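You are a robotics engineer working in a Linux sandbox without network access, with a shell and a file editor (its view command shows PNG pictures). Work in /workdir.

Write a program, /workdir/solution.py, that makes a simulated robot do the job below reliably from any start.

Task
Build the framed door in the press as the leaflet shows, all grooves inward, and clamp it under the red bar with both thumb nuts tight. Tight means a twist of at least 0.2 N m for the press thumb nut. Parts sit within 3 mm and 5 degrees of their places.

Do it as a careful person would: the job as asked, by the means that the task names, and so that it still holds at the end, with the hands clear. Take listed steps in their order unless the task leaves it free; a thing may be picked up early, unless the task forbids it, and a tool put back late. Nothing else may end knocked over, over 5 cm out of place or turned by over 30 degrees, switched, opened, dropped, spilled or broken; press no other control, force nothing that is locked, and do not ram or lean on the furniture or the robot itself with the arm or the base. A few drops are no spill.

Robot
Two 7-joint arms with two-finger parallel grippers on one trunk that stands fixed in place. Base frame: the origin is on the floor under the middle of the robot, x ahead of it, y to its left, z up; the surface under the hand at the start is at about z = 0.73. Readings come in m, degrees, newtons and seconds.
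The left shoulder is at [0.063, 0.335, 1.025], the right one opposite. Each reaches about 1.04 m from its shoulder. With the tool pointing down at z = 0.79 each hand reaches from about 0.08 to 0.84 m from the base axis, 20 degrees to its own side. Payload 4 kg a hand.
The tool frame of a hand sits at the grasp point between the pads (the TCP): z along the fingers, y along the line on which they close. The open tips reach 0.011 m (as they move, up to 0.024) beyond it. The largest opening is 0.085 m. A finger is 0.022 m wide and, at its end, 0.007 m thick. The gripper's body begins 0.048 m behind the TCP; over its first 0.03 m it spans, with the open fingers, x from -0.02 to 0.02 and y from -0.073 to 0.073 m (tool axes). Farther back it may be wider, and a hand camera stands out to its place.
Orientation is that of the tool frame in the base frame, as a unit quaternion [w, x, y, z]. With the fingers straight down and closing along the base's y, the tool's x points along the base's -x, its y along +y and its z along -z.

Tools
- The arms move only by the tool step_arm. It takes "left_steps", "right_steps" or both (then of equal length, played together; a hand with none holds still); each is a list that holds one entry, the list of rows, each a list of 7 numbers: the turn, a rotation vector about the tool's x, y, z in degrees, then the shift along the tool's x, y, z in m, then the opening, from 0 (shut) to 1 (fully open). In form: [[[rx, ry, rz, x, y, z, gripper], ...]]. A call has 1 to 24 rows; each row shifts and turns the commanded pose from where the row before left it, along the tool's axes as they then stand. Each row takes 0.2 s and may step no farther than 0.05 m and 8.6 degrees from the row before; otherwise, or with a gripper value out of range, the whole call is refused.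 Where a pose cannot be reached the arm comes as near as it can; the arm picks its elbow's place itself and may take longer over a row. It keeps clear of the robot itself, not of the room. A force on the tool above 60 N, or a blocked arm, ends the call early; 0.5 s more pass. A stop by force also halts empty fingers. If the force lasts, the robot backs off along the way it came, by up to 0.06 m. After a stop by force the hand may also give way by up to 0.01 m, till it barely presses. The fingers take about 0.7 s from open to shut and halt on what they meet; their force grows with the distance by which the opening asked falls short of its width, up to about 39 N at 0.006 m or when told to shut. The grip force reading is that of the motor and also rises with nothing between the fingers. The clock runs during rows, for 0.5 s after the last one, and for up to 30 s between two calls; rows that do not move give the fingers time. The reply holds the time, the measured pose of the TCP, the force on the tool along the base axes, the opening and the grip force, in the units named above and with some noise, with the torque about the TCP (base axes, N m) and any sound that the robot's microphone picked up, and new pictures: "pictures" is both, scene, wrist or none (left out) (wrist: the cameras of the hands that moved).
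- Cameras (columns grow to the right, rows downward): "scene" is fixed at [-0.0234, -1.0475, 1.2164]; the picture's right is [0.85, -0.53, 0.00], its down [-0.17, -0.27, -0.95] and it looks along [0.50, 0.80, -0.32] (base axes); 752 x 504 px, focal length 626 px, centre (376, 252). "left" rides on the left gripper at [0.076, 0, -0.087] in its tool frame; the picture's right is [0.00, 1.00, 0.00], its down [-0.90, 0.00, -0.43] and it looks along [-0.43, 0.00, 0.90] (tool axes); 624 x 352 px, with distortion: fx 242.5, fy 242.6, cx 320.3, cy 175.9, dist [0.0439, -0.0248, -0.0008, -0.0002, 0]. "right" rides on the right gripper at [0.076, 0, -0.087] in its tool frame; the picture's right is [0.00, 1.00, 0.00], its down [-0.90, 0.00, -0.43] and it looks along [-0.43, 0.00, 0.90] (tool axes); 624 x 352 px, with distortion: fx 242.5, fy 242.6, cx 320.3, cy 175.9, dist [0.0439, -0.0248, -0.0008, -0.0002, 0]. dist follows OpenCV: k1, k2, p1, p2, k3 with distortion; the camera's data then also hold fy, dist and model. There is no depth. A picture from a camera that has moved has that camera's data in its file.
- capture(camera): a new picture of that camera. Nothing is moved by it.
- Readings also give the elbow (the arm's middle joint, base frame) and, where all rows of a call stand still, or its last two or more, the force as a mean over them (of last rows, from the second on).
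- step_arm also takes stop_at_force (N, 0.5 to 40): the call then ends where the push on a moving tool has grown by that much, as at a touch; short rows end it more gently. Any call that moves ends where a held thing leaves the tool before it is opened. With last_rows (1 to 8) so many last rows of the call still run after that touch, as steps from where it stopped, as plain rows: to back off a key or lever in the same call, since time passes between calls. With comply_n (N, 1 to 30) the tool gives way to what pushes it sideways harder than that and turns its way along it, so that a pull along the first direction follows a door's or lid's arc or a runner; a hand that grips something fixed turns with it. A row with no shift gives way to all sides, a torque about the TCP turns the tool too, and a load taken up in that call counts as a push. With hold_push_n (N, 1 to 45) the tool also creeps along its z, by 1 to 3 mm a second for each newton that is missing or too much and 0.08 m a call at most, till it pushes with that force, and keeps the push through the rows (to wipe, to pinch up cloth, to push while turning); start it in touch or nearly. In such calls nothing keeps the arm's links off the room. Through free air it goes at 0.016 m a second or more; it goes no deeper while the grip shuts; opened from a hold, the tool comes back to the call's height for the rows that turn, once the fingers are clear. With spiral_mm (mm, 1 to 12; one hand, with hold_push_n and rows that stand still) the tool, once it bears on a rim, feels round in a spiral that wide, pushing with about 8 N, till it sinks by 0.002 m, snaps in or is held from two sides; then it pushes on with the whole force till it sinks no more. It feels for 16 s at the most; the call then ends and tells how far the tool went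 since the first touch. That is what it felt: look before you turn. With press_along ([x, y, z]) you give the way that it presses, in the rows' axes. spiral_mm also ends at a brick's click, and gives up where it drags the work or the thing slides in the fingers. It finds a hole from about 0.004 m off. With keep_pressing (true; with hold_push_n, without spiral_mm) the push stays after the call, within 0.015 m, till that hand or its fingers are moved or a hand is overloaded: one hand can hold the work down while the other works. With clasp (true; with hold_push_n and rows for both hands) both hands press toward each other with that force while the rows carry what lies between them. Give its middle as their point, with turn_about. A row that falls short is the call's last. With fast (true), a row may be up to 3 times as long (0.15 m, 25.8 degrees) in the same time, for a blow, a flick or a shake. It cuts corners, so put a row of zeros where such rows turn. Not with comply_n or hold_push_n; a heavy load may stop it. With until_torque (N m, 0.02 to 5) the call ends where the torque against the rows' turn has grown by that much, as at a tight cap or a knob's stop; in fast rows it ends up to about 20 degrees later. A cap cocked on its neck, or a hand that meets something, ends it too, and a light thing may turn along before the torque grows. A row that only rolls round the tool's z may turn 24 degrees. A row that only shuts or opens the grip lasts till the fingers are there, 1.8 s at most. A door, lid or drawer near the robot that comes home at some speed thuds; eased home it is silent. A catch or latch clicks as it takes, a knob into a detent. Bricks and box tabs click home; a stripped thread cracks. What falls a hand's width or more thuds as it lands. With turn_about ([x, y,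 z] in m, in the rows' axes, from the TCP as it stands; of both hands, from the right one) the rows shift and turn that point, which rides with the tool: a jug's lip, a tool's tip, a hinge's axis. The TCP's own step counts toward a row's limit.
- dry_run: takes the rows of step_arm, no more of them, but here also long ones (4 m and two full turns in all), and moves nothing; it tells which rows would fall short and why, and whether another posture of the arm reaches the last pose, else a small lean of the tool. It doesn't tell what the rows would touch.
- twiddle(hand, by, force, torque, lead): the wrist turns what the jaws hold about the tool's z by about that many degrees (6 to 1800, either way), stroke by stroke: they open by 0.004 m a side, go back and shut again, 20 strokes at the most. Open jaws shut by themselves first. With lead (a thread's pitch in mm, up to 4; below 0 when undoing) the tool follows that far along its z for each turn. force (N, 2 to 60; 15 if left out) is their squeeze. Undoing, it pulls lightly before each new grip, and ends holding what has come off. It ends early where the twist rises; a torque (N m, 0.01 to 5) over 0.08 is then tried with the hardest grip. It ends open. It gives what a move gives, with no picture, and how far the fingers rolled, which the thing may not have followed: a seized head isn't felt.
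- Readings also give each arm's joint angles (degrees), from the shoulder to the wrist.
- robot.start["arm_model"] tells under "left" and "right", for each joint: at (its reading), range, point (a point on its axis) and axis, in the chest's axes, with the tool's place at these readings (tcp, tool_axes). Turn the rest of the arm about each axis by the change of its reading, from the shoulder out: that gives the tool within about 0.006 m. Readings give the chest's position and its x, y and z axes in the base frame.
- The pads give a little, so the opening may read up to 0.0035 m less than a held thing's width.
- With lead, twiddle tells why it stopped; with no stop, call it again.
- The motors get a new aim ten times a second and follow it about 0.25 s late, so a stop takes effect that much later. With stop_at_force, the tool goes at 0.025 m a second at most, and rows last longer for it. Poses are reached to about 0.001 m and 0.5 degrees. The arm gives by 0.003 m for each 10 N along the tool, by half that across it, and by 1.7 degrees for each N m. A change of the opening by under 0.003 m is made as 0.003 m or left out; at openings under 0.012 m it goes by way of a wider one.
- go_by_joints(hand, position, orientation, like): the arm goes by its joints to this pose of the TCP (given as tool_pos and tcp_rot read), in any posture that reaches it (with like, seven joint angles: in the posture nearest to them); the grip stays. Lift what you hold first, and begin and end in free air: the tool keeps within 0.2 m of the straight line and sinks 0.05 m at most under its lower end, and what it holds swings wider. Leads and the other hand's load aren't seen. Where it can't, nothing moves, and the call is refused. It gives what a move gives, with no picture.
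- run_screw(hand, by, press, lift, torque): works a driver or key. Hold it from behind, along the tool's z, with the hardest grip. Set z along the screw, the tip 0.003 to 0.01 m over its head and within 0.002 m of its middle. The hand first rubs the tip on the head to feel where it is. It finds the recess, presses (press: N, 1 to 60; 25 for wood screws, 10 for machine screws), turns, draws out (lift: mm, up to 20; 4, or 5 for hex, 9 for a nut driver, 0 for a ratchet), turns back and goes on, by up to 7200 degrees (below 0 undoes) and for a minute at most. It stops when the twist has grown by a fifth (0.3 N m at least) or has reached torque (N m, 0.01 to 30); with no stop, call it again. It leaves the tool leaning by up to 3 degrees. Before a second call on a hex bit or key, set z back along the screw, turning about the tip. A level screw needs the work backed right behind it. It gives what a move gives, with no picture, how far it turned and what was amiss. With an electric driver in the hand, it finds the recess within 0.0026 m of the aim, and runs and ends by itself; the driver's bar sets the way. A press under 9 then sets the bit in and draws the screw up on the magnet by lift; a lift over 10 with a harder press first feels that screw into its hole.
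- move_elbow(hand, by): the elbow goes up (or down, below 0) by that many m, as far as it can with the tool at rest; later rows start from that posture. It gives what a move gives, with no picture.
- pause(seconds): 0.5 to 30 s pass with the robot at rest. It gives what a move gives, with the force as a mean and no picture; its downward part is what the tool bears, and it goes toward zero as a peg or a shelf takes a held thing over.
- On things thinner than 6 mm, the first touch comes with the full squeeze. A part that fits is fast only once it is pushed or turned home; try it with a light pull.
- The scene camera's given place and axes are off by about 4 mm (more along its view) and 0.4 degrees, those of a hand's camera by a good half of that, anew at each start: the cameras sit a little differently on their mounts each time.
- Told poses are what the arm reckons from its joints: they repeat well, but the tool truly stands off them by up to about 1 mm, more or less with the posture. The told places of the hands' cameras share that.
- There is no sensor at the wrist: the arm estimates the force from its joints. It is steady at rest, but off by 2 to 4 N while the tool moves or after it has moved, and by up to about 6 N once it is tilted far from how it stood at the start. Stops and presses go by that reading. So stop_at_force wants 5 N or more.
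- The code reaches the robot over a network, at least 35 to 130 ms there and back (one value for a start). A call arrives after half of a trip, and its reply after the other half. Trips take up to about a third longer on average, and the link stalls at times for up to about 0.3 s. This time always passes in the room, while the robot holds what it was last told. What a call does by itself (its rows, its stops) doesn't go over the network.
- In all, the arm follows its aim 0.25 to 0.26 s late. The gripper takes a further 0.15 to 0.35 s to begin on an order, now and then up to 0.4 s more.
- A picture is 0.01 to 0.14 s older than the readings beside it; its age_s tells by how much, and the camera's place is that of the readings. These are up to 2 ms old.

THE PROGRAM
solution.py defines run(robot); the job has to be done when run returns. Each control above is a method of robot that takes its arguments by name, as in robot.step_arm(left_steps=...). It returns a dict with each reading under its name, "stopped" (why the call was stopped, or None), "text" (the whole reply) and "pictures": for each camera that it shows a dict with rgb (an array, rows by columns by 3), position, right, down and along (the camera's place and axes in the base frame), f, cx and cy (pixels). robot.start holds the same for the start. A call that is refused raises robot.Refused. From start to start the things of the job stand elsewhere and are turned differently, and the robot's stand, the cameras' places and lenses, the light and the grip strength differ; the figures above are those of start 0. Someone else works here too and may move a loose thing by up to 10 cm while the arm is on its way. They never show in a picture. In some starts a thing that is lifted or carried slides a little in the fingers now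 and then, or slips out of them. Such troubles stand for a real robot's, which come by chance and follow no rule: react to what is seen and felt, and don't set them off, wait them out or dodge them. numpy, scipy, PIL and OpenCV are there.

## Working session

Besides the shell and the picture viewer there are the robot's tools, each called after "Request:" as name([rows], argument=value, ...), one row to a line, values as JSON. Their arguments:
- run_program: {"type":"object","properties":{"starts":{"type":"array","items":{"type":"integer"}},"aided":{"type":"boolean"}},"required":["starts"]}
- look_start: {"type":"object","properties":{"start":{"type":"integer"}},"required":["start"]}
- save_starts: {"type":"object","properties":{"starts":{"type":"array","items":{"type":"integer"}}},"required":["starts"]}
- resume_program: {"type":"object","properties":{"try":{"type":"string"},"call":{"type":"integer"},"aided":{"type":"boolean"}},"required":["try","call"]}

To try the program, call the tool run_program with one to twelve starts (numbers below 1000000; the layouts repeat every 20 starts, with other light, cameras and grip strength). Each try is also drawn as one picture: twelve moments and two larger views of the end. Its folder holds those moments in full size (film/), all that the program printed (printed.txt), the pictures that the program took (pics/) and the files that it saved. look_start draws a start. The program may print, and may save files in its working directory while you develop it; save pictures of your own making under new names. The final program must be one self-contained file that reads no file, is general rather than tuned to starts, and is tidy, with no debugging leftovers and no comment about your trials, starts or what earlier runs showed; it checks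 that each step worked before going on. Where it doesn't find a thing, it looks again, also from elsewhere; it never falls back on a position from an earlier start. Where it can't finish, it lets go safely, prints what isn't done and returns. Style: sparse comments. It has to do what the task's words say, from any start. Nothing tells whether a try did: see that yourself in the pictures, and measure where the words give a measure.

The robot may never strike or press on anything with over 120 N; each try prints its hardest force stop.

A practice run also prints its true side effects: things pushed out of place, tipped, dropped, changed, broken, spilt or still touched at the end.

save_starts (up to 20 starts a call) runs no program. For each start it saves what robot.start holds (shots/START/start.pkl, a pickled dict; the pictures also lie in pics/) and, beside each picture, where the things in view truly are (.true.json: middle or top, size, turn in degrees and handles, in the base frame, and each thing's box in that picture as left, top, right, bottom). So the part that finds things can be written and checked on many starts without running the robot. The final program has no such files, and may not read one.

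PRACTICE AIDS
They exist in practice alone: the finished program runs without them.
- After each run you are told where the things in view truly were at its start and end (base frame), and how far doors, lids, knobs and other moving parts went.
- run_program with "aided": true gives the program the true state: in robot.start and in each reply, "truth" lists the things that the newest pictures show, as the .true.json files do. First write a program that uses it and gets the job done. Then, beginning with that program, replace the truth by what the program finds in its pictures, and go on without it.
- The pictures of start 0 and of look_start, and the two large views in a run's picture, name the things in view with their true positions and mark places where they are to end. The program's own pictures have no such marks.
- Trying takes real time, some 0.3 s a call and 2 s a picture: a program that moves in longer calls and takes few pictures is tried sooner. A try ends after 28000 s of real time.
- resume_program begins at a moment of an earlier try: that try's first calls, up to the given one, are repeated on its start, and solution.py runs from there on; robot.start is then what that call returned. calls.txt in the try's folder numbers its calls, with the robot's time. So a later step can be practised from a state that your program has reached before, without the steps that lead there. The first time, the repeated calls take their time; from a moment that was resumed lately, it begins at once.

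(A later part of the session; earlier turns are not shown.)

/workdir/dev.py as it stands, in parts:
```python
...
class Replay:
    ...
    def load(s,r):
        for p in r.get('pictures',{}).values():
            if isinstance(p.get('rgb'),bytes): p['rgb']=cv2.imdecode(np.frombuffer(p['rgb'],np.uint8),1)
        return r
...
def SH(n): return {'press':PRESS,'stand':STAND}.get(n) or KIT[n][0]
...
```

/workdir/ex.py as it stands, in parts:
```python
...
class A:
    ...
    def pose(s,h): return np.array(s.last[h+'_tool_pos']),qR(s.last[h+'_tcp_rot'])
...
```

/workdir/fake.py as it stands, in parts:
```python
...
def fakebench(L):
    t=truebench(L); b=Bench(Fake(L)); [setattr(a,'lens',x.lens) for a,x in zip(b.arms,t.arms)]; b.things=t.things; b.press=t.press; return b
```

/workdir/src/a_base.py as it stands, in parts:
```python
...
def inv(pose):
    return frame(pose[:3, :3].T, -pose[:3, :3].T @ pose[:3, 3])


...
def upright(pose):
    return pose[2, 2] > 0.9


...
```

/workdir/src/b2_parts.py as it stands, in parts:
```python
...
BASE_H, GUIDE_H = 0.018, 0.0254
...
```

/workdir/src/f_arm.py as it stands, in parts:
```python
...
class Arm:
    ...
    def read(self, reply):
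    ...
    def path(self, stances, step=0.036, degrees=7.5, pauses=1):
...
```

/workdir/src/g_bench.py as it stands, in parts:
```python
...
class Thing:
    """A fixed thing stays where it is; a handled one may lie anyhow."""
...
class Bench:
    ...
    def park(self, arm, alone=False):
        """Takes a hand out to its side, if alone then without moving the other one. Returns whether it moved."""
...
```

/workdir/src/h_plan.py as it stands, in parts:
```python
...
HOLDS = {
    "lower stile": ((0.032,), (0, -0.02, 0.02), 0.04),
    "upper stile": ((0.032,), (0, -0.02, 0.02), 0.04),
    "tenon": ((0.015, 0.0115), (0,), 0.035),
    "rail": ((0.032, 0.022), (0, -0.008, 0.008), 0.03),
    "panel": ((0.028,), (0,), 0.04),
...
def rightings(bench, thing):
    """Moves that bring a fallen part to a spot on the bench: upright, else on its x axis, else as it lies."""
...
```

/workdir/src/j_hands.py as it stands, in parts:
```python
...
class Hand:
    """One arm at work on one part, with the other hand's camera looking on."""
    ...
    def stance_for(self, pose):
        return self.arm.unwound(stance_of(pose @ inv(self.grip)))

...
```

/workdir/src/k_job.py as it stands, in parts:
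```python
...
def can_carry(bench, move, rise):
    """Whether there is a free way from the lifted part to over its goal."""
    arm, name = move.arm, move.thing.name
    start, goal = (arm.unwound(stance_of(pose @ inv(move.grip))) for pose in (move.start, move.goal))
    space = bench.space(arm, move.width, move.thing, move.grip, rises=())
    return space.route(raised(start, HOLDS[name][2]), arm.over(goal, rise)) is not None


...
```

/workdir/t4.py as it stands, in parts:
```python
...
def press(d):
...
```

```bash
cd /workdir && cat src/k_job.py; cat xlog.py; cat build.py; cat dev.py; cat fake.py; cat par.sh; cat t16.py
```

```text
# ---------------------------------------------------------------- the job

PITCH, TORQUE, TIGHT, SEATED = 0.00125, 0.4, 0.28, 0.0013


def can_carry(bench, move, rise):
    """Whether there is a free way from the lifted part to over its goal."""
    arm, name = move.arm, move.thing.name
    start, goal = (arm.unwound(stance_of(pose @ inv(move.grip))) for pose in (move.start, move.goal))
    space = bench.space(arm, move.width, move.thing, move.grip, rises=())
    return space.route(raised(start, HOLDS[name][2]), arm.over(goal, rise)) is not None


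def choose(bench, step, wary):
    """The best way to bring a part home. One that has fallen, or that no hand can bring, is first set down elsewhere."""
    goal, rise = bench.press.pose @ step.home, HOLDS[step.name][2]
    for _ in range(5):
        standing = [t for t in bench.loose(step.name) if upright(t.pose)]
        fallen = [t for t in bench.loose(step.name) if t not in standing]
        righting = next((move for thing in fallen for move in rightings(bench, thing) if can_carry(bench, move, rise)), None)
        if not righting and not standing:
            raise Changed("no %s can be taken" % step.name)
        for move in itertools.islice(direct_moves(bench, standing, goal, step.entry, step.leans), 12) if not righting else ():
            if can_carry(bench, move, step.entry + 0.012):
                return move
        move = righting or next((m for m in detours(bench, standing, goal, step.entry, step.leans) if can_carry(bench, m, rise)), None)
        if move is None:
            break
        hand = Hand(bench, move)
        say('== righting' if righting else '== detour', step.label, move.arm.name, hand.stance_for(move.start).round(2), hand.stance_for(move.goal).round(2), move.goal[2, :3].round(), round(move.cost, 2))
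        hand.take(wary)
        hand.set_down(move.goal)
        if righting:
            bench.survey()
    raise Trouble("no hand can bring the %s" % step.label)


def inspect(bench, arm, step, thing, goal):
    """Looks at a part that was let go in the press, and returns how high its ends stand over their places."""
    helper = bench.other(arm)
    if np.linalg.norm(helper.tool[:3, 3] - goal[:3, 3]) > 0.4:
        bench.watch(helper, thing, moved(goal, 0.01 * EZ))
    sighting = Sighting(bench, arm, thing)
    high = max(thing.pose[2, 3] - goal[2, 3], 0) * (step.name != "lower stile")
    fit = sighting.locate(lambda tool: moved(goal, high * EZ), np.eye(4), [0.001, 0.001, 0.003, 1, 2, 1],
                          (-0.0028, 0.0028), (-high, min(step.entry, 0.04) - high))
    looked("checked", bench, arm, thing, sighting.views, fit, goal)
    off = untwist(inv(goal) @ fit.pose)
    if fit.share < 0.4 or np.hypot(*off[:2]) > 0.007 + 0.2 * abs(off[2]):
        raise Changed("the %s is not in its place" % step.label)
    thing.pose = fit.pose
    return end_heights(thing.shape, fit.pose, goal)


def press_down(bench, thing, goal, heights):
    """Presses on the thing with shut fingers, toward its higher end. Returns the arm and whether it felt the thing home."""
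    shape, long = thing.shape, thing.shape.hi[0] > 0.05
    tipped = np.clip((heights[1] - heights[0]) / 0.004, -1, 1) * long
    high = heights.mean() + abs(tipped * (heights[1] - heights[0])) * 0.4
    point = place(goal, (tipped * min(0.8 * shape.hi[0], MORTISE_U), 0, shape.hi[2]))
    arm, tool = pressing_pose(bench, thing, point, high + 0.02)
    if np.linalg.norm(arm.tool[:3, 3] - point) > 0.15:
        bench.park(bench.other(arm))
    arm.opening = 0.0
    bench.go(arm, raised(arm.unwound(stance_of(tool)), high + 0.02))
    arm.line(moved(tool, (high + 0.003) * EZ), 0.005)
    firm, left = arm.push(tool[2, 3], 54), arm.tool[2, 3] - tool[2, 3]
    say('pressed', arm.name, firm, mm([high, left]))
    thing.pose = moved(goal, max(left, 0) * EZ)
    arm.line(moved(tool, (max(left, 0) + 0.03) * EZ), 0.008)
    return arm, firm and abs(left) < SEATED and not long


def settle(bench, arm, step, thing, goal):
    """Presses a part that was let go till it is seen or felt to be home."""
    heights = inspect(bench, arm, step, thing, goal)
    for _ in range(4):
        if heights.max() < SEATED:
            break
        if heights.max() > step.entry - step.bite / 2:
            raise Changed("the %s has not gone in" % step.label)
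        arm, home = press_down(bench, thing, goal, heights)
        if home:
            return
        heights, before = inspect(bench, arm, step, thing, goal), heights
        if before.max() - 0.0006 < heights.max() < 0.0025:
            break
    if heights.max() > 0.0025:
        raise Trouble("the %s stays %.0f mm too high" % (step.label, heights.max() * 1000))


def tighten(bench, arm, goal):
    """Turns the nut that stands between the fingers till it is tight, and draws the hand away."""
    bench.park(bench.other(arm))
    for _ in range(8):
        tight = arm.twiddle(1800, TORQUE, PITCH) > TIGHT
        arm.opening = 2 * NUT.hi[0] + SPARE
        arm.line(nut_grip(arm, goal, 0.04 if tight else 0.003), 0.008)
        if tight:
            return
    arm.line(nut_grip(arm, goal, 0.04), 0.008)
    raise Changed("the nut turns without getting tight")


def nut_grip(arm, goal, rise):
    """The tool pose, rolled as the hand now is, that takes the nut at goal."""
    height = NUT.hi[2] - HOLDS["nut"][0][0] + tip_reach(2 * NUT.hi[0]) + rise
    return downward(goal[:3, 3] + height * EZ, arm.stance[3])


def retighten(bench, thing):
    """Takes hold of a nut on its stud and tightens it. Returns the arm."""
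    goal = thing.pose
    stations = [(Station(bench, arm, thing, 0.04, SPARE),) * 2 for arm in bench.arms]
    for move in best_first(all_moves(stations, thing, goal, likenesses(NUT, goal), [0])):
        arm = move.arm
        bench.park(bench.other(arm))
        arm.opening = move.width + SPARE
        bench.go(arm, raised(arm.unwound(stance_of(move.start @ inv(move.grip))), 0.04))
        if arm.line(nut_grip(arm, goal, 0.001), 0.006, stop_at_force=10):
            raise Trouble("the fingers met something at the nut")
        tighten(bench, arm, goal)
        return arm
    raise Trouble("no hand reaches the nut")


def fit_part(bench, step, wary):
    goal = bench.press.pose @ step.home
    inside = [(t, pose) for t in bench.loose(step.name) for pose in likenesses(t.shape, goal)
              if np.linalg.norm((t.pose - goal)[:2, 3]) < 0.005 and apart(t.shape, t.pose, pose) < step.entry - step.bite / 2]
    if inside:
        thing, goal = min(inside, key=lambda found: apart(found[0].shape, found[0].pose, found[1]))
        arm = retighten(bench, thing) if step.name == "nut" else bench.arms[int(goal[1, 3] < 0)]
        if step.name != "nut":
            bench.watch(arm, thing, thing.pose)
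    else:
        move = choose(bench, step, wary)
        hand, arm, thing, goal = Hand(bench, move), move.arm, move.thing, move.goal
        say('==', step.label, arm.name, hand.stance_for(goal)[3:].round())
        hand.take(wary)
        hand.bring(step.entry)
        hand.insert(step)
        if step.name == "nut":
            thing.pose, arm.load = hand.part(), None
            tighten(bench, arm, goal)
            thing.pose = goal
        else:
            hand.release()
    if step.name != "nut":
        settle(bench, arm, step, thing, goal)
    elif inspect(bench, arm, step, thing, goal).mean() > 0.0025:
        raise Trouble("the %s is tight but not down on the bar" % step.label)
    thing.pose, thing.fixed = goal, True


def clear_hands(bench):
    """Puts back what a hand holds and takes both hands out to their sides."""
    for arm in bench.arms:
        hand = arm.load
        try:
            if hand:
                hand.put_back()
        except Trouble as trouble:
            print(trouble)
            if arm.load:
                hand.lower(moved(hand.part(), -0.3 * EZ), 0, 6)
                hand.release()
    for arm in sorted(bench.arms, key=lambda a: a.tool[2, 3]):
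        bench.park(arm)


def persist(bench, action, tries):
    """Runs action(wary); after a trouble the hands are cleared, the bench is looked over and it is run again."""
    wary = True
    for attempt in range(tries):
        try:
            if attempt:
                clear_hands(bench)
                bench.survey()
            return action(wary)
        except Trouble as trouble:
            print(trouble)
            say('TROUBLE', len(LOG) - 1, trouble)
            wary = not isinstance(trouble, Changed)
    raise Trouble("it was tried %d times" % tries)


def run(robot):
    bench, left = Bench(robot), [step.label for step in STEPS] + ["last tightening"]
    try:
        bench.find_press()
        bench.survey()
        for step in STEPS:
            checkpoint(STEPS.index(step), bench)
            persist(bench, lambda wary: fit_part(bench, step, wary), 6)
            left.pop(0)
        first_nut = min((t for t in bench.things if t.name == "nut"), key=lambda t: t.pose[1, 3])
        persist(bench, lambda wary: retighten(bench, first_nut), 3)
        left.pop(0)
    except Trouble as trouble:
        print("Giving up: %s." % trouble)
    try:
        clear_hands(bench)
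    except Trouble as trouble:
        print("The hands are not clear: %s." % trouble)
    print("Not done: %s." % ", ".join(left) if left else "The door is built and clamped.")
import pickle, time
OUT=open('notes.txt','w')
def say(*a): print(*a,file=OUT,flush=True)
SIGHTS=[]; LOG=[]
def pack(r):
    r=dict(r); r.pop('text',None) if 'truth' in r else None
    if 'pictures' in r: r['pictures']={k:{**p,'rgb':cv2.imencode('.png',np.asarray(p['rgb'],np.uint8))[1].tobytes()} for k,p in r['pictures'].items()}
    return r
class Logged:
    def __init__(s,robot): s.r=robot; s.start=robot.start; s.Refused=robot.Refused; LOG.append(('start',{},pack(robot.start)))
    def __getattr__(s,name):
        def call(**k):
            r=getattr(s.r,name)(**k); LOG.append((name,k,pack(r))); return r
        return call
def mm(v): return np.round(np.array(v)*((1e3,1e3,1e3,1,1,1)*4)[:len(v)],1).tolist()
def note(tag,h,views=(),fit=None,pose=None,goal=None,held=None):
    a=h.arm; s=f"{len(LOG)-1} {tag} {h.thing.name} {a.name[0]}"
    if pose is not None: s+=f" d{mm(untwist(inv(h.thing.pose)@pose))}"
    if fit is not None: s+=" "+" ".join(f"{m}/{n}" for m,n in list(zip(fit.matched,fit.seen))[:2])+(f" v{mm(fit.values[:6])}" if pose is None else '')
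    if goal is not None: s+=f" off{mm(untwist(inv(goal)@h.part()))}"
    if fit is None: s+=f" gap{a.gap*1e3:.1f} F{a.force.round(0).tolist()} {(a.stopped or '')[11:17]}"
    say(s.replace(', ',' ').replace('-0.0','0').replace('0.0','0'))
    for k,v in enumerate(views):
        SIGHTS.append(dict(tag=tag,call=len(LOG)-1,k=k,name=h.thing.name,grip=h.grip,pose=pose if held is None else held,
          index=h.bench.things.index(h.thing) if h.thing in h.bench.things else -1,screens=[(sh.boxes,p) for sh,p in v.screens],
          png=cv2.imencode('.png',v.rgb.astype(np.uint8))[1].tobytes(),clear=cv2.imencode('.png',v.clear)[1].tobytes(),
          view={k:x for k,x in v.__dict__.items() if k not in('rgb','tones','clear','screens')},things=[(t.name,t.pose,t.fixed) for t in h.bench.things]))
TRACE=True
def trace(a,start,sunk,home):
    if TRACE: say('    ',mm([*(a.tool[:2,3]-start[:2]),a.tool[2,3]-home]),mm(sunk),a.force.round().astype(int).tolist(),a.stopped or '')
_run=run
def run(robot):
    try: _run(Logged(robot))
    except Exception:
        import traceback; say(''.join(l for l in traceback.format_exc().splitlines(1) if '^^' not in l and '~~' not in l)); print('FAILED')
    finally:
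        pickle.dump(LOG,open('log.pkl','wb')); pickle.dump(SIGHTS,open('sights.pkl','wb'))
class Pk(pickle.Pickler):
    def persistent_id(s,o):
        if isinstance(o,Logged): return 'robot'
        if isinstance(o,View): return 'none'
        if isinstance(o,(type,Shape)):
            for k,v in globals().items():
                if v is o and not k.startswith('_'): return k
def checkpoint(tag,*objs):
    Pk(open(f'cp_{tag}.pkl','wb')).dump((len(LOG)-1+BASE[0],objs)); say('cp',tag,'call',len(LOG)-1+BASE[0])
BASE=[0]
def restore(robot,path):
    class U(pickle.Unpickler):
        def persistent_load(s,k): return robot if k=='robot' else None if k=='none' else globals()[k]
    BASE[0],objs=U(open(path,'rb')).load(); return objs
class _H: pass
def looked(tag,bench,arm,thing,views,fit,goal):
    h=_H(); h.arm=arm; h.thing=thing; h.bench=bench; h.grip=np.eye(4)
    fit.values[:6]=untwist(inv(goal)@fit.pose); note(tag,h,views,fit,held=fit.pose)
SURV=[0]
def surveyed(bench,views,missing):
    say(len(LOG)-1,'survey missing',missing); SURV[0]+=1
    if missing or SURV[0]>1:
        pickle.dump(([(cv2.imencode('.png',v.rgb.astype(np.uint8))[1].tobytes(),cv2.imencode('.png',v.clear)[1].tobytes(),{k:x for k,x in v.__dict__.items() if k not in('rgb','tones','clear','screens')}) for v in views],
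           [(t.name,t.pose,t.fixed) for t in bench.things]),open(f'survey_{len(LOG)-1}.pkl','wb'))
import glob,sys
src=''.join(open(f).read() for f in sorted(glob.glob('/workdir/src/*.py')))
for extra in sys.argv[1:]: src+='\n\n'+open(extra).read()
open('/workdir/solution.py','w').write(src.rstrip()+'\n')
import glob,pickle,sys,os,json,time
for _f in sorted(glob.glob('/workdir/src/*.py')): exec(compile(open(_f).read(),_f,'exec'))
from sheet import sheet
np.set_printoptions(precision=4,suppress=True,linewidth=170)
def logviews(run):
    out=[]
    for h,c,l in pickle.load(open(glob.glob(f'runs/{run:03d}_*')[0]+'/log.pkl','rb')):
        v=View(h,c['pictures'][h],l.get(h+'_finger_gap')); v.reading=l; out.append(v)
    return out
def draw(view,things,k=2,box=None,camera=None,others=(),mask=True):
    im=np.clip(view.rgb,0,255).astype(np.uint8)[...,::-1].copy()
    if mask:
        e=cv2.morphologyEx(view.clear,cv2.MORPH_GRADIENT,np.ones((2,2),np.uint8))>0; im[e]=(255,0,255)
    im=cv2.resize(im,None,fx=k,fy=k,interpolation=cv2.INTER_CUBIC); allp=[]
    for s,p in things:
        i,px,n,w=visible(view,view.pose if camera is None else camera,s,p,[t for t in list(things)+list(others) if t[1] is not p])
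        o,st=edge_offsets(view,px,n,1.5); allp+=list(px)
        for q,oo,ss in zip(px,o,st):
            cv2.circle(im,tuple(np.round(((q+.5)*k-.5)*16).astype(int)),10,(0,255,0) if abs(oo)<.8 and ss>4 else (0,0,255),-1,cv2.LINE_AA,4)
    if box=='auto' and allp:
        a=np.array(allp); box=[*(np.maximum(a.min(0)-10,0)).astype(int),*(a.max(0)+10).astype(int)]
    if box is not None and box!='auto': im=im[box[1]*k:box[3]*k,box[0]*k:box[2]*k]
    return im
def tourviews(path):
    out=[]
    for name,rgb,d in pickle.load(open(path,'rb')):
        v=View.__new__(View); v.__dict__.update(d); v.rgb=rgb.astype(np.float32); v.tones={}; v.screens=[]; out.append(v)
    return out
def truth(layout):
    out={}
    for f in glob.glob(f'shots/{layout%20}/pics/*.true.json')+glob.glob(f'shots/{layout%20}/*.true.json'):
        j=json.load(open(f))
        for t in (j if isinstance(j,list) else j.get('things',j.get('truth'))): out[t['name']]=t
    return out
def runs(n): return sorted(glob.glob(f'runs/{n:03d}_*'))
class FakeArm:
    def __init__(s,name): s.name=name; s.offset=np.zeros(3); s.camera_error=np.eye(4)
def calviews(d):
    vs=tourviews(d+'/views.pkl'); p,cams=pickle.load(open(d+'/cal.pkl','rb'))
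    for v,c in zip(vs,cams): v.pose=c
    return vs,p
def truths(d,name):
    tr=pickle.load(open(d+'/truth.pkl','rb'))
    return [t for t in tr if t['name']==name and abs(t['centre'][1])<.7 or t['name']==name=='press thumb nut']
class NoRobot:
    Refused=Exception
    def __init__(s,layout): s.start=pickle.load(open(f'/workdir/shots/{layout%20}/start.pkl','rb'))
def truebench(layout):
    b=Bench(NoRobot(layout)); pp=pickle.load(open('/workdir/press.pkl','rb'))[layout%20]
    b.press=Thing('press',PRESS,level(*pp[:2,3],.748,90)); b.things=[b.press]; seen={}
    for f in glob.glob(f'/workdir/shots/{layout%20}/pics/*.true.json'):
        j=json.load(open(f))
        for t in (j if isinstance(j,list) else j.get('things',j.get('truth'))): seen[t['name'],tuple(t['centre'])]=t
    for d in glob.glob('/workdir/runs/006_start*'):
        if int(d.split('start')[1])%20==layout%20:
            for t in pickle.load(open(d+'/truth.pkl','rb')): seen[t['name'],tuple(t['centre'])]=t
    N={'door stile':'lower stile','door rail':'rail','clamp bar':'bar','press thumb nut':'nut','centre panel':'panel','rail holder':'holder','loose tenon':'tenon','leaflet':'leaflet'}
    for t in seen.values():
        n=N.get(t['name'])
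        if not n or t['centre'][1]>pp[1,3]+.62: continue
        if n=='lower stile' and t['tilt']>90: n='upper stile'
        p=level(*t['centre'],t['yaw'])
        if n=='leaflet': p=p@shift(0,-.068,-.145)
        if any(q.name==n and np.linalg.norm(q.pose[:3,3]-p[:3,3])<.01 for q in b.things): continue
        b.things.append(Thing(n,KIT[n][0],p))
        if n=='panel': b.things.append(Thing('stand',STAND,level(*p[:2,3],.742,t['yaw'])))
    if not b.loose('leaflet'): b.things.append(Thing('leaflet',LEAFLET,level(pp[0,3]+.07,pp[1,3]+.39,.73,-90)))
    if not b.loose('holder'):
        T=b.loose('tenon'); c=np.mean([t.pose[:3,3] for t in T],0); b.things.append(Thing('holder',HOLDER,level(*c[:2],.739,-90+wrap(yaw_of(T[0].pose)+90,180))@shift(0,.024,0)))
    return b

class End(Exception): pass
class Replay:
    """gives back the recorded replies, whatever is asked"""
    Refused=type('Refused',(Exception,),{})
    def __init__(s,d,stop=1e9):
        s.log=pickle.load(open(d+'/log.pkl','rb')); s.i=0; s.stop=stop; s.d=d; s.start=s.load(s.log[0][2])
    def load(s,r):
        for p in r.get('pictures',{}).values():
            if isinstance(p.get('rgb'),bytes): p['rgb']=cv2.imdecode(np.frombuffer(p['rgb'],np.uint8),1)
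        return r
    def __getattr__(s,name):
        def call(**k):
            s.i+=1
            if s.i>=len(s.log) or s.i>s.stop: raise End()
            n,a,r=s.log[s.i]
            if n!=name: raise End(f'{s.i} {n} {name}')
            return s.load(r)
        return call
def sights(d):
    out=[]
    for r in pickle.load(open(d+'/sights.pkl','rb')):
        v=View.__new__(View); v.__dict__.update(r['view']); v.rgb=cv2.imdecode(np.frombuffer(r['png'],np.uint8),1).astype(np.float32); v.tones={}; v.screens=[(SC(b),p) for b,p in r['screens']]
        v.clear=cv2.imdecode(np.frombuffer(r['clear'],np.uint8),0)
        r['view']=v; r['things']=[(n,SH(n),p,f) for n,p,f in r['things']]; out.append(r)
    return out
def SH(n): return {'press':PRESS,'stand':STAND}.get(n) or KIT[n][0]
def SC(b):
    s=Shape(); s.boxes=b; return s
def loadcp(path):
    class U(pickle.Unpickler):
        def persistent_load(s,k): return None if k in('robot','none') else globals()[k]
        def find_class(s,m,n): return globals()[n] if n in('Bench','Arm','Thing','Hand','Shape') else super().find_class(m,n)
    return U(open(path,'rb')).load()[1]
def mm(v): return np.round(np.array(v)*((1e3,1e3,1e3,1,1,1)*4)[:len(v)],1).tolist()
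def say(*a): pass
def sightings(d,tags=('measure','checked')):
    """(record, Sighting) for every stored pair of pictures"""
    S=sights(d); arms={a.name:a for a in loadcp(d+'/cp_0.pkl')[0].arms}
    for a,b in zip(S,S[1:]):
        if a['tag'] not in tags or a['k'] or b['call']!=a['call']: continue
        be=Bench.__new__(Bench); be.things=[]
        for n,s,p,f in a['things']:
            t=Thing.__new__(Thing); t.name,t.shape,t.pose,t.fixed=n,s,p,f; be.things.append(t)
        s=Sighting.__new__(Sighting); s.bench=be; s.thing=be.things[a['index']]; s.views=[a['view'],b['view']]; s.arms=[arms[v.name] for v in s.views]
        yield a,s
def loadviews(V):
    out=[]
    for png,clear,d in V:
        v=View.__new__(View); v.__dict__.update(d); v.rgb=cv2.imdecode(np.frombuffer(png,np.uint8),1).astype(np.float32); v.tones={}; v.screens=[]; v.clear=cv2.imdecode(np.frombuffer(clear,np.uint8),0); out.append(v)
    return out
def drop(start,k,run=22):
    V,T,name,where,new,tr=pickle.load(open(f'runs/{run:03d}_start{start}/drop_{k}.pkl','rb'))
    b=Bench.__new__(Bench); b.things=[]
    for n,p,f in T:
        t=Thing(n.replace('fallen ',''),SH(n.replace('fallen ','')),p); t.fixed=f; t.fallen='fallen' in n; b.things.append(t)
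    b.press=b.things[0]; b.z=b.press.pose[2,3]-BASE_H
    return b,loadviews(V),name,where,new,tr
exec(open('dev.py').read())
def note(*a,**k): pass
trace=looked=surveyed=checkpoint=say=note
LOG=[]
def mm(v): return v
class Fake:
    """perfect kinematics, no pictures"""
    class Refused(Exception): pass
    def __init__(s,layout):
        s.start=dict(NoRobot(layout).start); s.start['pictures']={}; s.r=dict(s.start); s.T={}; s.n=0; s.rows=0; s.hook=None; s.az={}
        for h in HANDS:
            w,x,y,z=s.r[h+'_tcp_rot']; s.T[h]=frame(Rotation.from_quat([x,y,z,w]).as_matrix(),s.r[h+'_tool_pos'])
        s.arms={h:Arm(s,h) for h in HANDS}; s.az={h:s.arms[h].stance[3] for h in HANDS}
    def dry_run(s,**k): return {}
    def twiddle(s,**k): return dict(s.r,stopped='torque asked for')
    def step_arm(s,**k):
        s.n+=1
        for h in HANDS:
            for r in k.get(h+'_steps',[[]])[0]:
                assert np.linalg.norm(r[3:6])<=.05 and np.linalg.norm(r[:3])<=8.6,r
                s.T[h]=s.T[h]@twist([*r[3:6],*r[:3]]); s.r[h+'_finger_gap']=r[6]*.085; s.rows+=1; s.az[h]=stance_of(s.T[h],s.az[h])[3]
            T=s.T[h]; x,y,z,w=Rotation.from_matrix(T[:3,:3]).as_quat(); s.r[h+'_tcp_rot']=[w,x,y,z]; s.r[h+'_tool_pos']=T[:3,3].copy()
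            a=s.arms[h]; wr=T[:3,3]-WRIST*T[:3,2]
            s.r[h+'_elbow']=wr-FOREARM*a.forearm(wr); s.r[h+'_joint angles']=[0]*6+[a.side*(a.unwound_azimuth(stance_of(T))-s.az[h])]
        if s.hook: s.hook(s)
        return dict(s.r,stopped=None)
def fakebench(L):
    t=truebench(L); b=Bench(Fake(L)); [setattr(a,'lens',x.lens) for a,x in zip(b.arms,t.arms)]; b.things=t.things; b.press=t.press; return b
export OPENBLAS_NUM_THREADS=1
timeout ${T:-560} python $1 0 > o1.txt 2>&1 &
timeout ${T:-560} python $1 1 > o2.txt 2>&1
wait; cat o1.txt o2.txt
exec(open('fake.py').read())
OK=Fit(np.zeros(18),np.zeros(18),[100],[100])
def refine(views,shape,pose,*a,**k): return pose,OK
Hand.measure=lambda s: 0
Bench.shifted=lambda s,v: None
def inspect(bench,arm,step,thing,goal):
    thing.pose=goal; FAR.append(np.linalg.norm(bench.other(arm).tool[:3,3]-goal[:3,3])); return np.zeros(2)
Arm.push=lambda *a,**k: None
W=[0]; FAR=[]; MV=[]
_hi=Hand.__init__
def hi(s,b,m): _hi(s,b,m); W[0]=m.width; MV.append(s)
Hand.__init__=hi
def hook(f):
    for h in HANDS:
        if f.r[h+'_finger_gap']==0: f.r[h+'_finger_gap']=W[0]
for L in (range(int(sys.argv[1]),20,2) if len(sys.argv)<3 else map(int,sys.argv[1:])):
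    b=fakebench(L); b.robot.hook=hook; out=[]; t0=time.time()
    for a in b.arms: b.park(a)
    for st in STEPS:
        goal=b.press.pose@st.home; MV.clear()
        try:
            fit_part(b,st,True); h=MV[-1]
            out.append(f"{st.name[:1]}{'D'*(len(MV)-1)}:{h.arm.name[0].upper()}{h.arm.stance[4]:.0f}"+('/NOWATCH' if FAR[-1]>.4 and st.name!='nut' else ''))
            if st.name=='tenon':
                try: W[0]=0; pressing_pose(b,h.thing,place(goal,(0,0,.019)),.03)
                except Trouble: out.append('NOPRESS')
        except Trouble as e:
            if len(sys.argv)>2: import traceback; traceback.print_exc()
            out.append(f'[{st.label}: {e}]'); t=b.loose(st.name)[0]; t.pose=goal; t.fixed=True
            b2=fakebench(L); b2.things=b.things; b2.press=b.press; b=b2; b.robot.hook=hook
    retighten(b,min((t for t in b.things if t.name == "nut"), key=lambda t: t.pose[1, 3])); clear_hands(b)
    print(L,b.press.pose[:2,3].round(2),round(time.time()-t0),b.robot.rows,*out,flush=True)
```

```bash
cd /workdir && cat t33.py; cat t32.py; cat x4.py; ls runs/022_start40 | head -40; cat nt.sh; cat ed.py
```

```text
exec(open('dev.py').read())
ims=[]
for a in sys.argv[1:]:
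    st,k=map(int,a.split('/')); b,views,name,where,new,tr=drop(st,k); c=np.array(new[0]['centre']); n=0
    q=pickle.load(open(f'runs/022_start{st}/found_{k}.pkl','rb'))[-1][1]
    for v in sorted(views,key=lambda v:np.linalg.norm(v.pose[:3,3]-c)):
        p=v.project(c)
        if v.shows(p,16) and n<6:
            n+=1; u,w=np.round(p).astype(int); ims.append(draw(v,[(SH(name),q)] if 'D' in os.environ else [],9,[u-16,w-16,u+16,w+16],mask=False))
    ims+=[ims[-1]*0]*(6-n)
sheet(ims,'v/a.png',6,1)
exec(open('dev.py').read())
OUTLINE=float(os.environ.get('O',3))
for st in ([46,49,53],[54,43,40])[int(sys.argv[1])] if 'S' not in os.environ else [int(os.environ['S'].split(',')[int(sys.argv[1])])]:
  prev=[]
  for k in range(9):
    if not os.path.exists(f'runs/022_start{st}/drop_{k}.pkl') or (st==40 and k>1): continue
    b,views,name,where,new,tr=drop(st,k); t0=time.time(); shape=SH(name); x,y=b.press.pose[:2,3]
    b.things=[t for t in b.things if not t.fallen]+prev
    for t in list(b.things):
        if not t.fixed and t.name not in('leaflet',):
            t.pose,f=refine(views,t.shape,t.pose,b.solids(t),(.003,.003,.001,1,1,3))
            if f.share<.55 and t.name!='holder': b.things.remove(t); prev=[p for p in prev if p is not t]
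    n=len(b.things); b.find_stray(name,views,[]); new=[t for t in new if t['centre'][2]>.7]
    if len(b.things)==n: print(st,k,name,'NONE',flush=True); continue
    th=b.things[-1]; q=th.pose; prev.append(th)
    t=min(new,key=lambda t:np.linalg.norm(t['centre']-q[:3,3])) if new else None
    print(st,k,name,mm(q[:3,3]-t['centre']) if t else q[:3,3].round(3),'tilt',round(np.degrees(np.arccos(min(q[2,2],1)))),t and t['tilt'],'share',round(th.share,2),round(time.time()-t0),flush=True)
    pickle.dump([(t.name,t.pose) for t in b.things],open(f'runs/022_start{st}/found_{k}.pkl','wb'))
def run(robot):
    bench=Bench(robot); bench.find_press(); bench.survey(); checkpoint(0,bench)
    rng=np.random.default_rng(int(abs(robot.start['left_tool_pos'][0])*1e4))
    TN={'lower stile':'door stile','upper stile':'door stile','rail':'door rail','bar':'clamp bar','nut':'press thumb nut','tenon':'loose tenon'}
    order=[STEPS[i] for i in rng.permutation([1,2,6,3,4,10,11,9,0])]
    for k,step in enumerate(order):
        try:
            move=choose(bench,step,False); hand=Hand(bench,move); arm=move.arm; hand.take(False)
            poses=arm.path(bench.way(arm,arm.over(hand.stance_for(move.goal),step.entry+.012)))
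            n=max(1,int(len(poses)*rng.uniform(.05,.8)))
            if n>3: arm.play(poses[:n-3])
            arm.load=None; arm.opening=.085; arm.play(poses[max(n-3,0):n+2]); where=hand.part(); bench.things.remove(move.thing)
            views=[v for a in sorted(bench.arms,key=lambda a:-abs(a.stance[1]-a.side*.52)) for v in bench.tour(a)]
            tr={}
            for _,_,r in LOG[-24:]:
                for t in r.get('truth',[]): tr[t['name'],tuple(t['centre'])]=t
            new=[t for t in tr.values() if t['name']==TN[step.name] and all(np.linalg.norm(q.pose[:3,3]-t['centre'])>.006 for q in bench.things)]
            say('DROP',k,step.name,where[:3,3].round(3),[(t['centre'],t['yaw'],t['tilt'],t['foot_top_z']) for t in new])
            pickle.dump(([(cv2.imencode('.png',v.rgb.astype(np.uint8))[1].tobytes(),cv2.imencode('.png',v.clear)[1].tobytes(),{k:x for k,x in v.__dict__.items() if k not in('rgb','tones','clear','screens')}) for v in views],
               [(t.name,t.pose,t.fixed) for t in bench.things],step.name,where,new,list(tr.values())),open(f'drop_{k}.pkl','wb'))
            for t in new:
                th=Thing(step.name,move.thing.shape,level(*t['centre'],t['yaw'])@turn(EX,t['tilt'])); th.name='fallen '+step.name; bench.things.append(th)
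        except (Trouble,TypeError) as e:
            say('TROUBLE',k,step.name,e); clear_hands(bench)
    clear_hands(bench)
calls.txt
cp_0.pkl
drop_0.pkl
drop_1.pkl
drop_2.pkl
drop_5.pkl
drop_6.pkl
drop_7.pkl
drop_8.pkl
film
film.png
found_0.pkl
found_1.pkl
log.pkl
notes.txt
pics
printed.txt
sights.pkl
solution.py
grep -v '^     \[\|^cp\|shut' runs/$(printf %03d $1)_start$2/notes.txt | cut -c1-${W:-150}
import glob,sys
def rep(a,b,count=1):
    hits=[f for f in glob.glob('/workdir/src/*.py') if a in open(f).read()]
    assert len(hits)==1 and (count==0 or open(hits[0]).read().count(a)==count),(hits,a[:80])
    s=open(hits[0]).read(); open(hits[0],'w').write(s.replace(a,b))
def swap(start,end,new):
    """replaces from the text start up to (not including) the text end"""
    hits=[f for f in glob.glob('/workdir/src/*.py') if start in open(f).read()]
    assert len(hits)==1,(hits,start)
    s=open(hits[0]).read(); assert s.count(start)==1,start; i=s.index(start); j=len(s) if end is None else s.index(end,i+len(start))
    open(hits[0],'w').write(s[:i]+new+s[j:])
```

```bash
cd /workdir && python build.py xlog.py && cat > t34.py <<'E'
exec(open('fake.py').read())
for st in ([46,49,53],[54,43,40])[int(sys.argv[1])]:
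  for k in range(9):
    f=f'runs/022_start{st}/found_{k}.pkl'
    if not os.path.exists(f): continue
    b=fakebench(st); b.things=[Thing(n,SH(n),p) for n,p in pickle.load(open(f,'rb'))]; b.press=b.things[0]; b.z=b.press.pose[2,3]-BASE_H
    for a in b.arms: b.park(a)
    th=b.things[-1]; t0=time.time(); out=[f'{st}/{k} {th.name} rel{(th.pose[:3,3]-b.press.pose[:3,3]).round(2)} up{th.pose[2,:3].round(2)}']
    for _ in range(4):
        if upright(th.pose): out.append('OK'); break
        m=next((m for m in rightings(b,th) if can_carry(b,m,HOLDS[th.name][2])),None)
        if not m: out.append('NONE'); break
        h=Hand(b,m); s0,s1=h.stance_for(m.start),h.stance_for(m.goal)
        out.append(f'{m.arm.name[0]} w{m.width*1e3:.0f} lean{s0[4]:.0f}>{s1[4]:.0f} roll{np.degrees(np.arcsin((m.start@inv(m.grip))[2,1])):.0f} c{m.cost:.1f} up{m.goal[2,:3].round().astype(int)}'); th.pose=m.goal
    print(*out,round(time.time()-t0),flush=True)
E
bash par.sh t34.py
```

```text
46/0 tenon rel[-0.07  0.12 -0.01] up[-0.  1.  0.] NONE 7
46/1 lower stile rel[-0.17  0.22  0.01] up[-0.  0.  1.] OK 0
46/2 nut rel[ 0.11 -0.29 -0.01] up[-0.02 -0.01  1.  ] OK 0
46/3 bar rel[ 0.02 -0.02  0.02] up[-0. -1.  0.] r w22 lean-45>45 roll0 c1.9 up[1 0 0] l w30 lean41>-49 roll0 c1.5 up[0 0 1] OK 4
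46/4 tenon rel[-0.12  0.09 -0.01] up[ 0. -1. -0.] l w22 lean35>-55 roll-0 c3.7 up[0 0 1] OK 2
46/5 tenon rel[-0.13  0.11 -0.01] up[-0.27  0.95  0.14] l w38 lean-34>41 roll8 c3.0 up[-1  0  0] r w8 lean35>-55 roll-0 c2.5 up[0 0 1] OK 5
46/6 rail rel[-0.13  0.24  0.  ] up[1. 0. 0.] NONE 8
46/7 nut rel[ 0.05 -0.27 -0.01] up[ 0. -0. -1.] r w26 lean11>11 roll0 c1.4 up[ 0  0 -1] r w26 lean43>-47 roll0 c2.0 up[1 0 0] r w26 lean3>3 roll-0 c0.8 up[1 0 0] r w26 lean3>3 roll-0 c0.8 up[1 0 0] 20
46/8 rail rel[-0.09  0.22  0.  ] up[ 0.48 -0.87  0.07] r w45 lean-45>53 roll29 c3.6 up[ 0  0 -1] r w18 lean3>3 roll0 c0.0 up[ 0  0 -1] r w18 lean3>3 roll0 c0.0 up[ 0  0 -1] r w18 lean3>3 roll0 c0.0 up[ 0  0 -1] 16
49/0 tenon rel[-0.08 -0.17 -0.01] up[-0. -1.  0.] NONE 5
49/1 bar rel[-0.11  0.    0.01] up[0.09 1.   0.02] r w22 lean30>-55 roll1 c1.5 up[1 0 0] NONE 4
49/2 tenon rel[-0.12  0.29  0.01] up[0.35 0.01 0.94] OK 0
49/3 lower stile rel[-0.08  0.06  0.02] up[ 0.21 -0.98  0.03] NONE 3
49/4 nut rel[-0.15 -0.34 -0.01] up[-0.  0. -1.] r w26 lean43>-47 roll-0 c2.0 up[-1  0  0] r w26 lean-47>43 roll-0 c1.6 up[0 0 1] OK 4
49/5 rail rel[-0.12  0.15  0.01] up[-1.  0. -0.] r w18 lean43>-47 roll-0 c0.9 up[0 0 1] OK 2
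49/6 rail rel[-0.22  0.18 -0.01] up[-0. -1. -0.] r w45 lean39>-51 roll-0 c1.8 up[0 0 1] OK 2
49/7 tenon rel[-0.06  0.13 -0.01] up[ 0.06 -0.99  0.12] NONE 6
49/8 nut rel[-0.14  0.19 -0.01] up[ 0.  0. -1.] l w26 lean39>-51 roll0 c2.3 up[-1  0  0] r w26 lean3>3 roll-0 c0.8 up[-1  0  0] r w26 lean3>3 roll-0 c0.8 up[-1  0  0] r w26 lean3>3 roll-0 c0.8 up[-1  0  0] 19
53/0 tenon rel[-0.1   0.44 -0.01] up[ 0.  1. -0.] l w38 lean15>15 roll0 c1.6 up[0 1 0] r w22 lean43>-47 roll0 c1.7 up[0 0 1] OK 7
53/1 bar rel[-0.12 -0.03 -0.  ] up[ 0. -1.  0.] r w22 lean-45>45 roll-0 c2.0 up[-1  0  0] NONE 4
53/2 nut rel[-0.09  0.21 -0.01] up[ 0. -0.  1.] OK 0
53/3 lower stile rel[-0.11  0.02  0.02] up[ 0.  1. -0.] r w45 lean-45>45 roll-0 c1.8 up[-1  0  0] l w18 lean45>-45 roll0 c1.0 up[0 0 1] OK 3
53/4 rail rel[-0.17  0.1  -0.01] up[-0. -1.  0.] r w45 lean15>15 roll0 c2.1 up[ 0 -1  0] l w45 lean43>-47 roll0 c1.7 up[0 0 1] OK 8
53/5 tenon rel[-0.16  0.22 -0.01] up[-1. -0. -0.] r w8 lean43>-47 roll0 c1.5 up[0 0 1] OK 2
53/6 rail rel[-0.07  0.41  0.01] up[-0.15 -0.96  0.25] l w45 lean32>-43 roll-9 c2.3 up[0 0 1] OK 2
53/7 nut rel[-0.05 -0.25 -0.01] up[ 0.77 -0.    0.64] NONE 1
53/8 tenon rel[-0.13  0.22  0.  ] up[-0. -0.  1.] OK 0
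54/0 rail rel[-0.09  0.15  0.06] up[ 0. -0.  1.] OK 0
54/1 tenon rel[-0.07  0.28  0.01] up[ 0.83 -0.03  0.56] r w8 lean-17>39 roll2 c1.1 up[0 0 1] OK 2
54/2 lower stile rel[-0.18  0.17  0.01] up[-0.05  1.   -0.03] l w45 lean32>-55 roll2 c2.2 up[-1  0  0] r w18 lean45>-45 roll0 c1.0 up[0 0 1] OK 2
54/3 tenon rel[-0.21  0.3  -0.01] up[-0.  1. -0.] r w22 lean-41>49 roll0 c1.9 up[ 0  0 -1] r w22 lean3>3 roll0 c0.5 up[ 0  0 -1] r w8 lean3>3 roll0 c0.2 up[ 0  0 -1] r w8 lean3>3 roll0 c0.2 up[ 0  0 -1] 9
54/4 nut rel[ 0.08 -0.   -0.  ] up[ 1. -0. -0.] r w18 lean3>3 roll-0 c1.1 up[1 0 0] r w26 lean3>3 roll-0 c0.8 up[1 0 0] l w26 lean3>3 roll0 c0.8 up[1 0 0] r w26 lean-47>43 roll0 c1.6 up[0 0 1] 12
54/5 nut rel[-0.06 -0.27 -0.  ] up[ 1. -0. -0.] r w26 lean3>3 roll-0 c0.8 up[1 0 0] l w26 lean3>3 roll0 c0.8 up[1 0 0] r w26 lean-47>43 roll0 c1.6 up[0 0 1] OK 6
54/6 bar rel[-0.14  0.02  0.01] up[0.06 0.1  0.99] OK 0
54/7 rail rel[-0.08  0.15  0.  ] up[-0.04  0.97  0.22] l w45 lean-10>3 roll2 c1.2 up[0 1 0] r w45 lean35>-55 roll0 c2.1 up[ 0  0 -1] r w45 lean3>3 roll0 c0.3 up[ 0  0 -1] r w18 lean3>3 roll0 c0.0 up[ 0  0 -1] 16
54/8 tenon rel[-0.09  0.39  0.01] up[ 0.01 -0.22  0.98] OK 0
43/0 nut rel[ 0.04 -0.25 -0.01] up[-0. -0.  1.] OK 0
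43/1 rail rel[ 0.16  0.06 -0.01] up[-0.  1.  0.] l w45 lean-45>45 roll-0 c1.8 up[0 0 1] OK 2
43/2 tenon rel[-0.03 -0.    0.02] up[-0.  0.  1.] OK 0
43/4 tenon rel[-0.07  0.33  0.  ] up[-0. -1.  0.] l w38 lean43>-47 roll0 c2.2 up[-1  0  0] l w8 lean43>-47 roll-0 c1.5 up[ 0  0 -1] r w8 lean3>3 roll0 c0.2 up[ 0  0 -1] r w8 lean3>3 roll0 c0.2 up[ 0  0 -1] 10
43/5 bar rel[-0.15 -0.01  0.  ] up[0.04 0.07 1.  ] OK 0
43/6 lower stile rel[0.02 0.03 0.01] up[0. 1. 0.] r w45 lean3>3 roll0 c1.5 up[0 1 0] l w45 lean-45>45 roll0 c1.8 up[-1  0  0] NONE 7
43/7 rail rel[-0.03  0.19  0.04] up[-0.84 -0.13  0.53] l w18 lean35>3 roll-7 c0.7 up[-1  0  0] r w18 lean-45>45 roll-0 c1.0 up[0 0 1] OK 8
43/8 tenon rel[-0.01  0.26 -0.01] up[-0.01  0.9   0.44] NONE 5
40/0 tenon rel[-0.08  0.2  -0.01] up[0. 1. 0.] NONE 7
40/1 lower stile rel[-0.11  0.08  0.02] up[ 0.18 -0.98 -0.09] l w45 lean-27>53 roll-5 c2.4 up[1 0 0] r w18 lean45>-45 roll0 c1.0 up[0 0 1] OK 2
```

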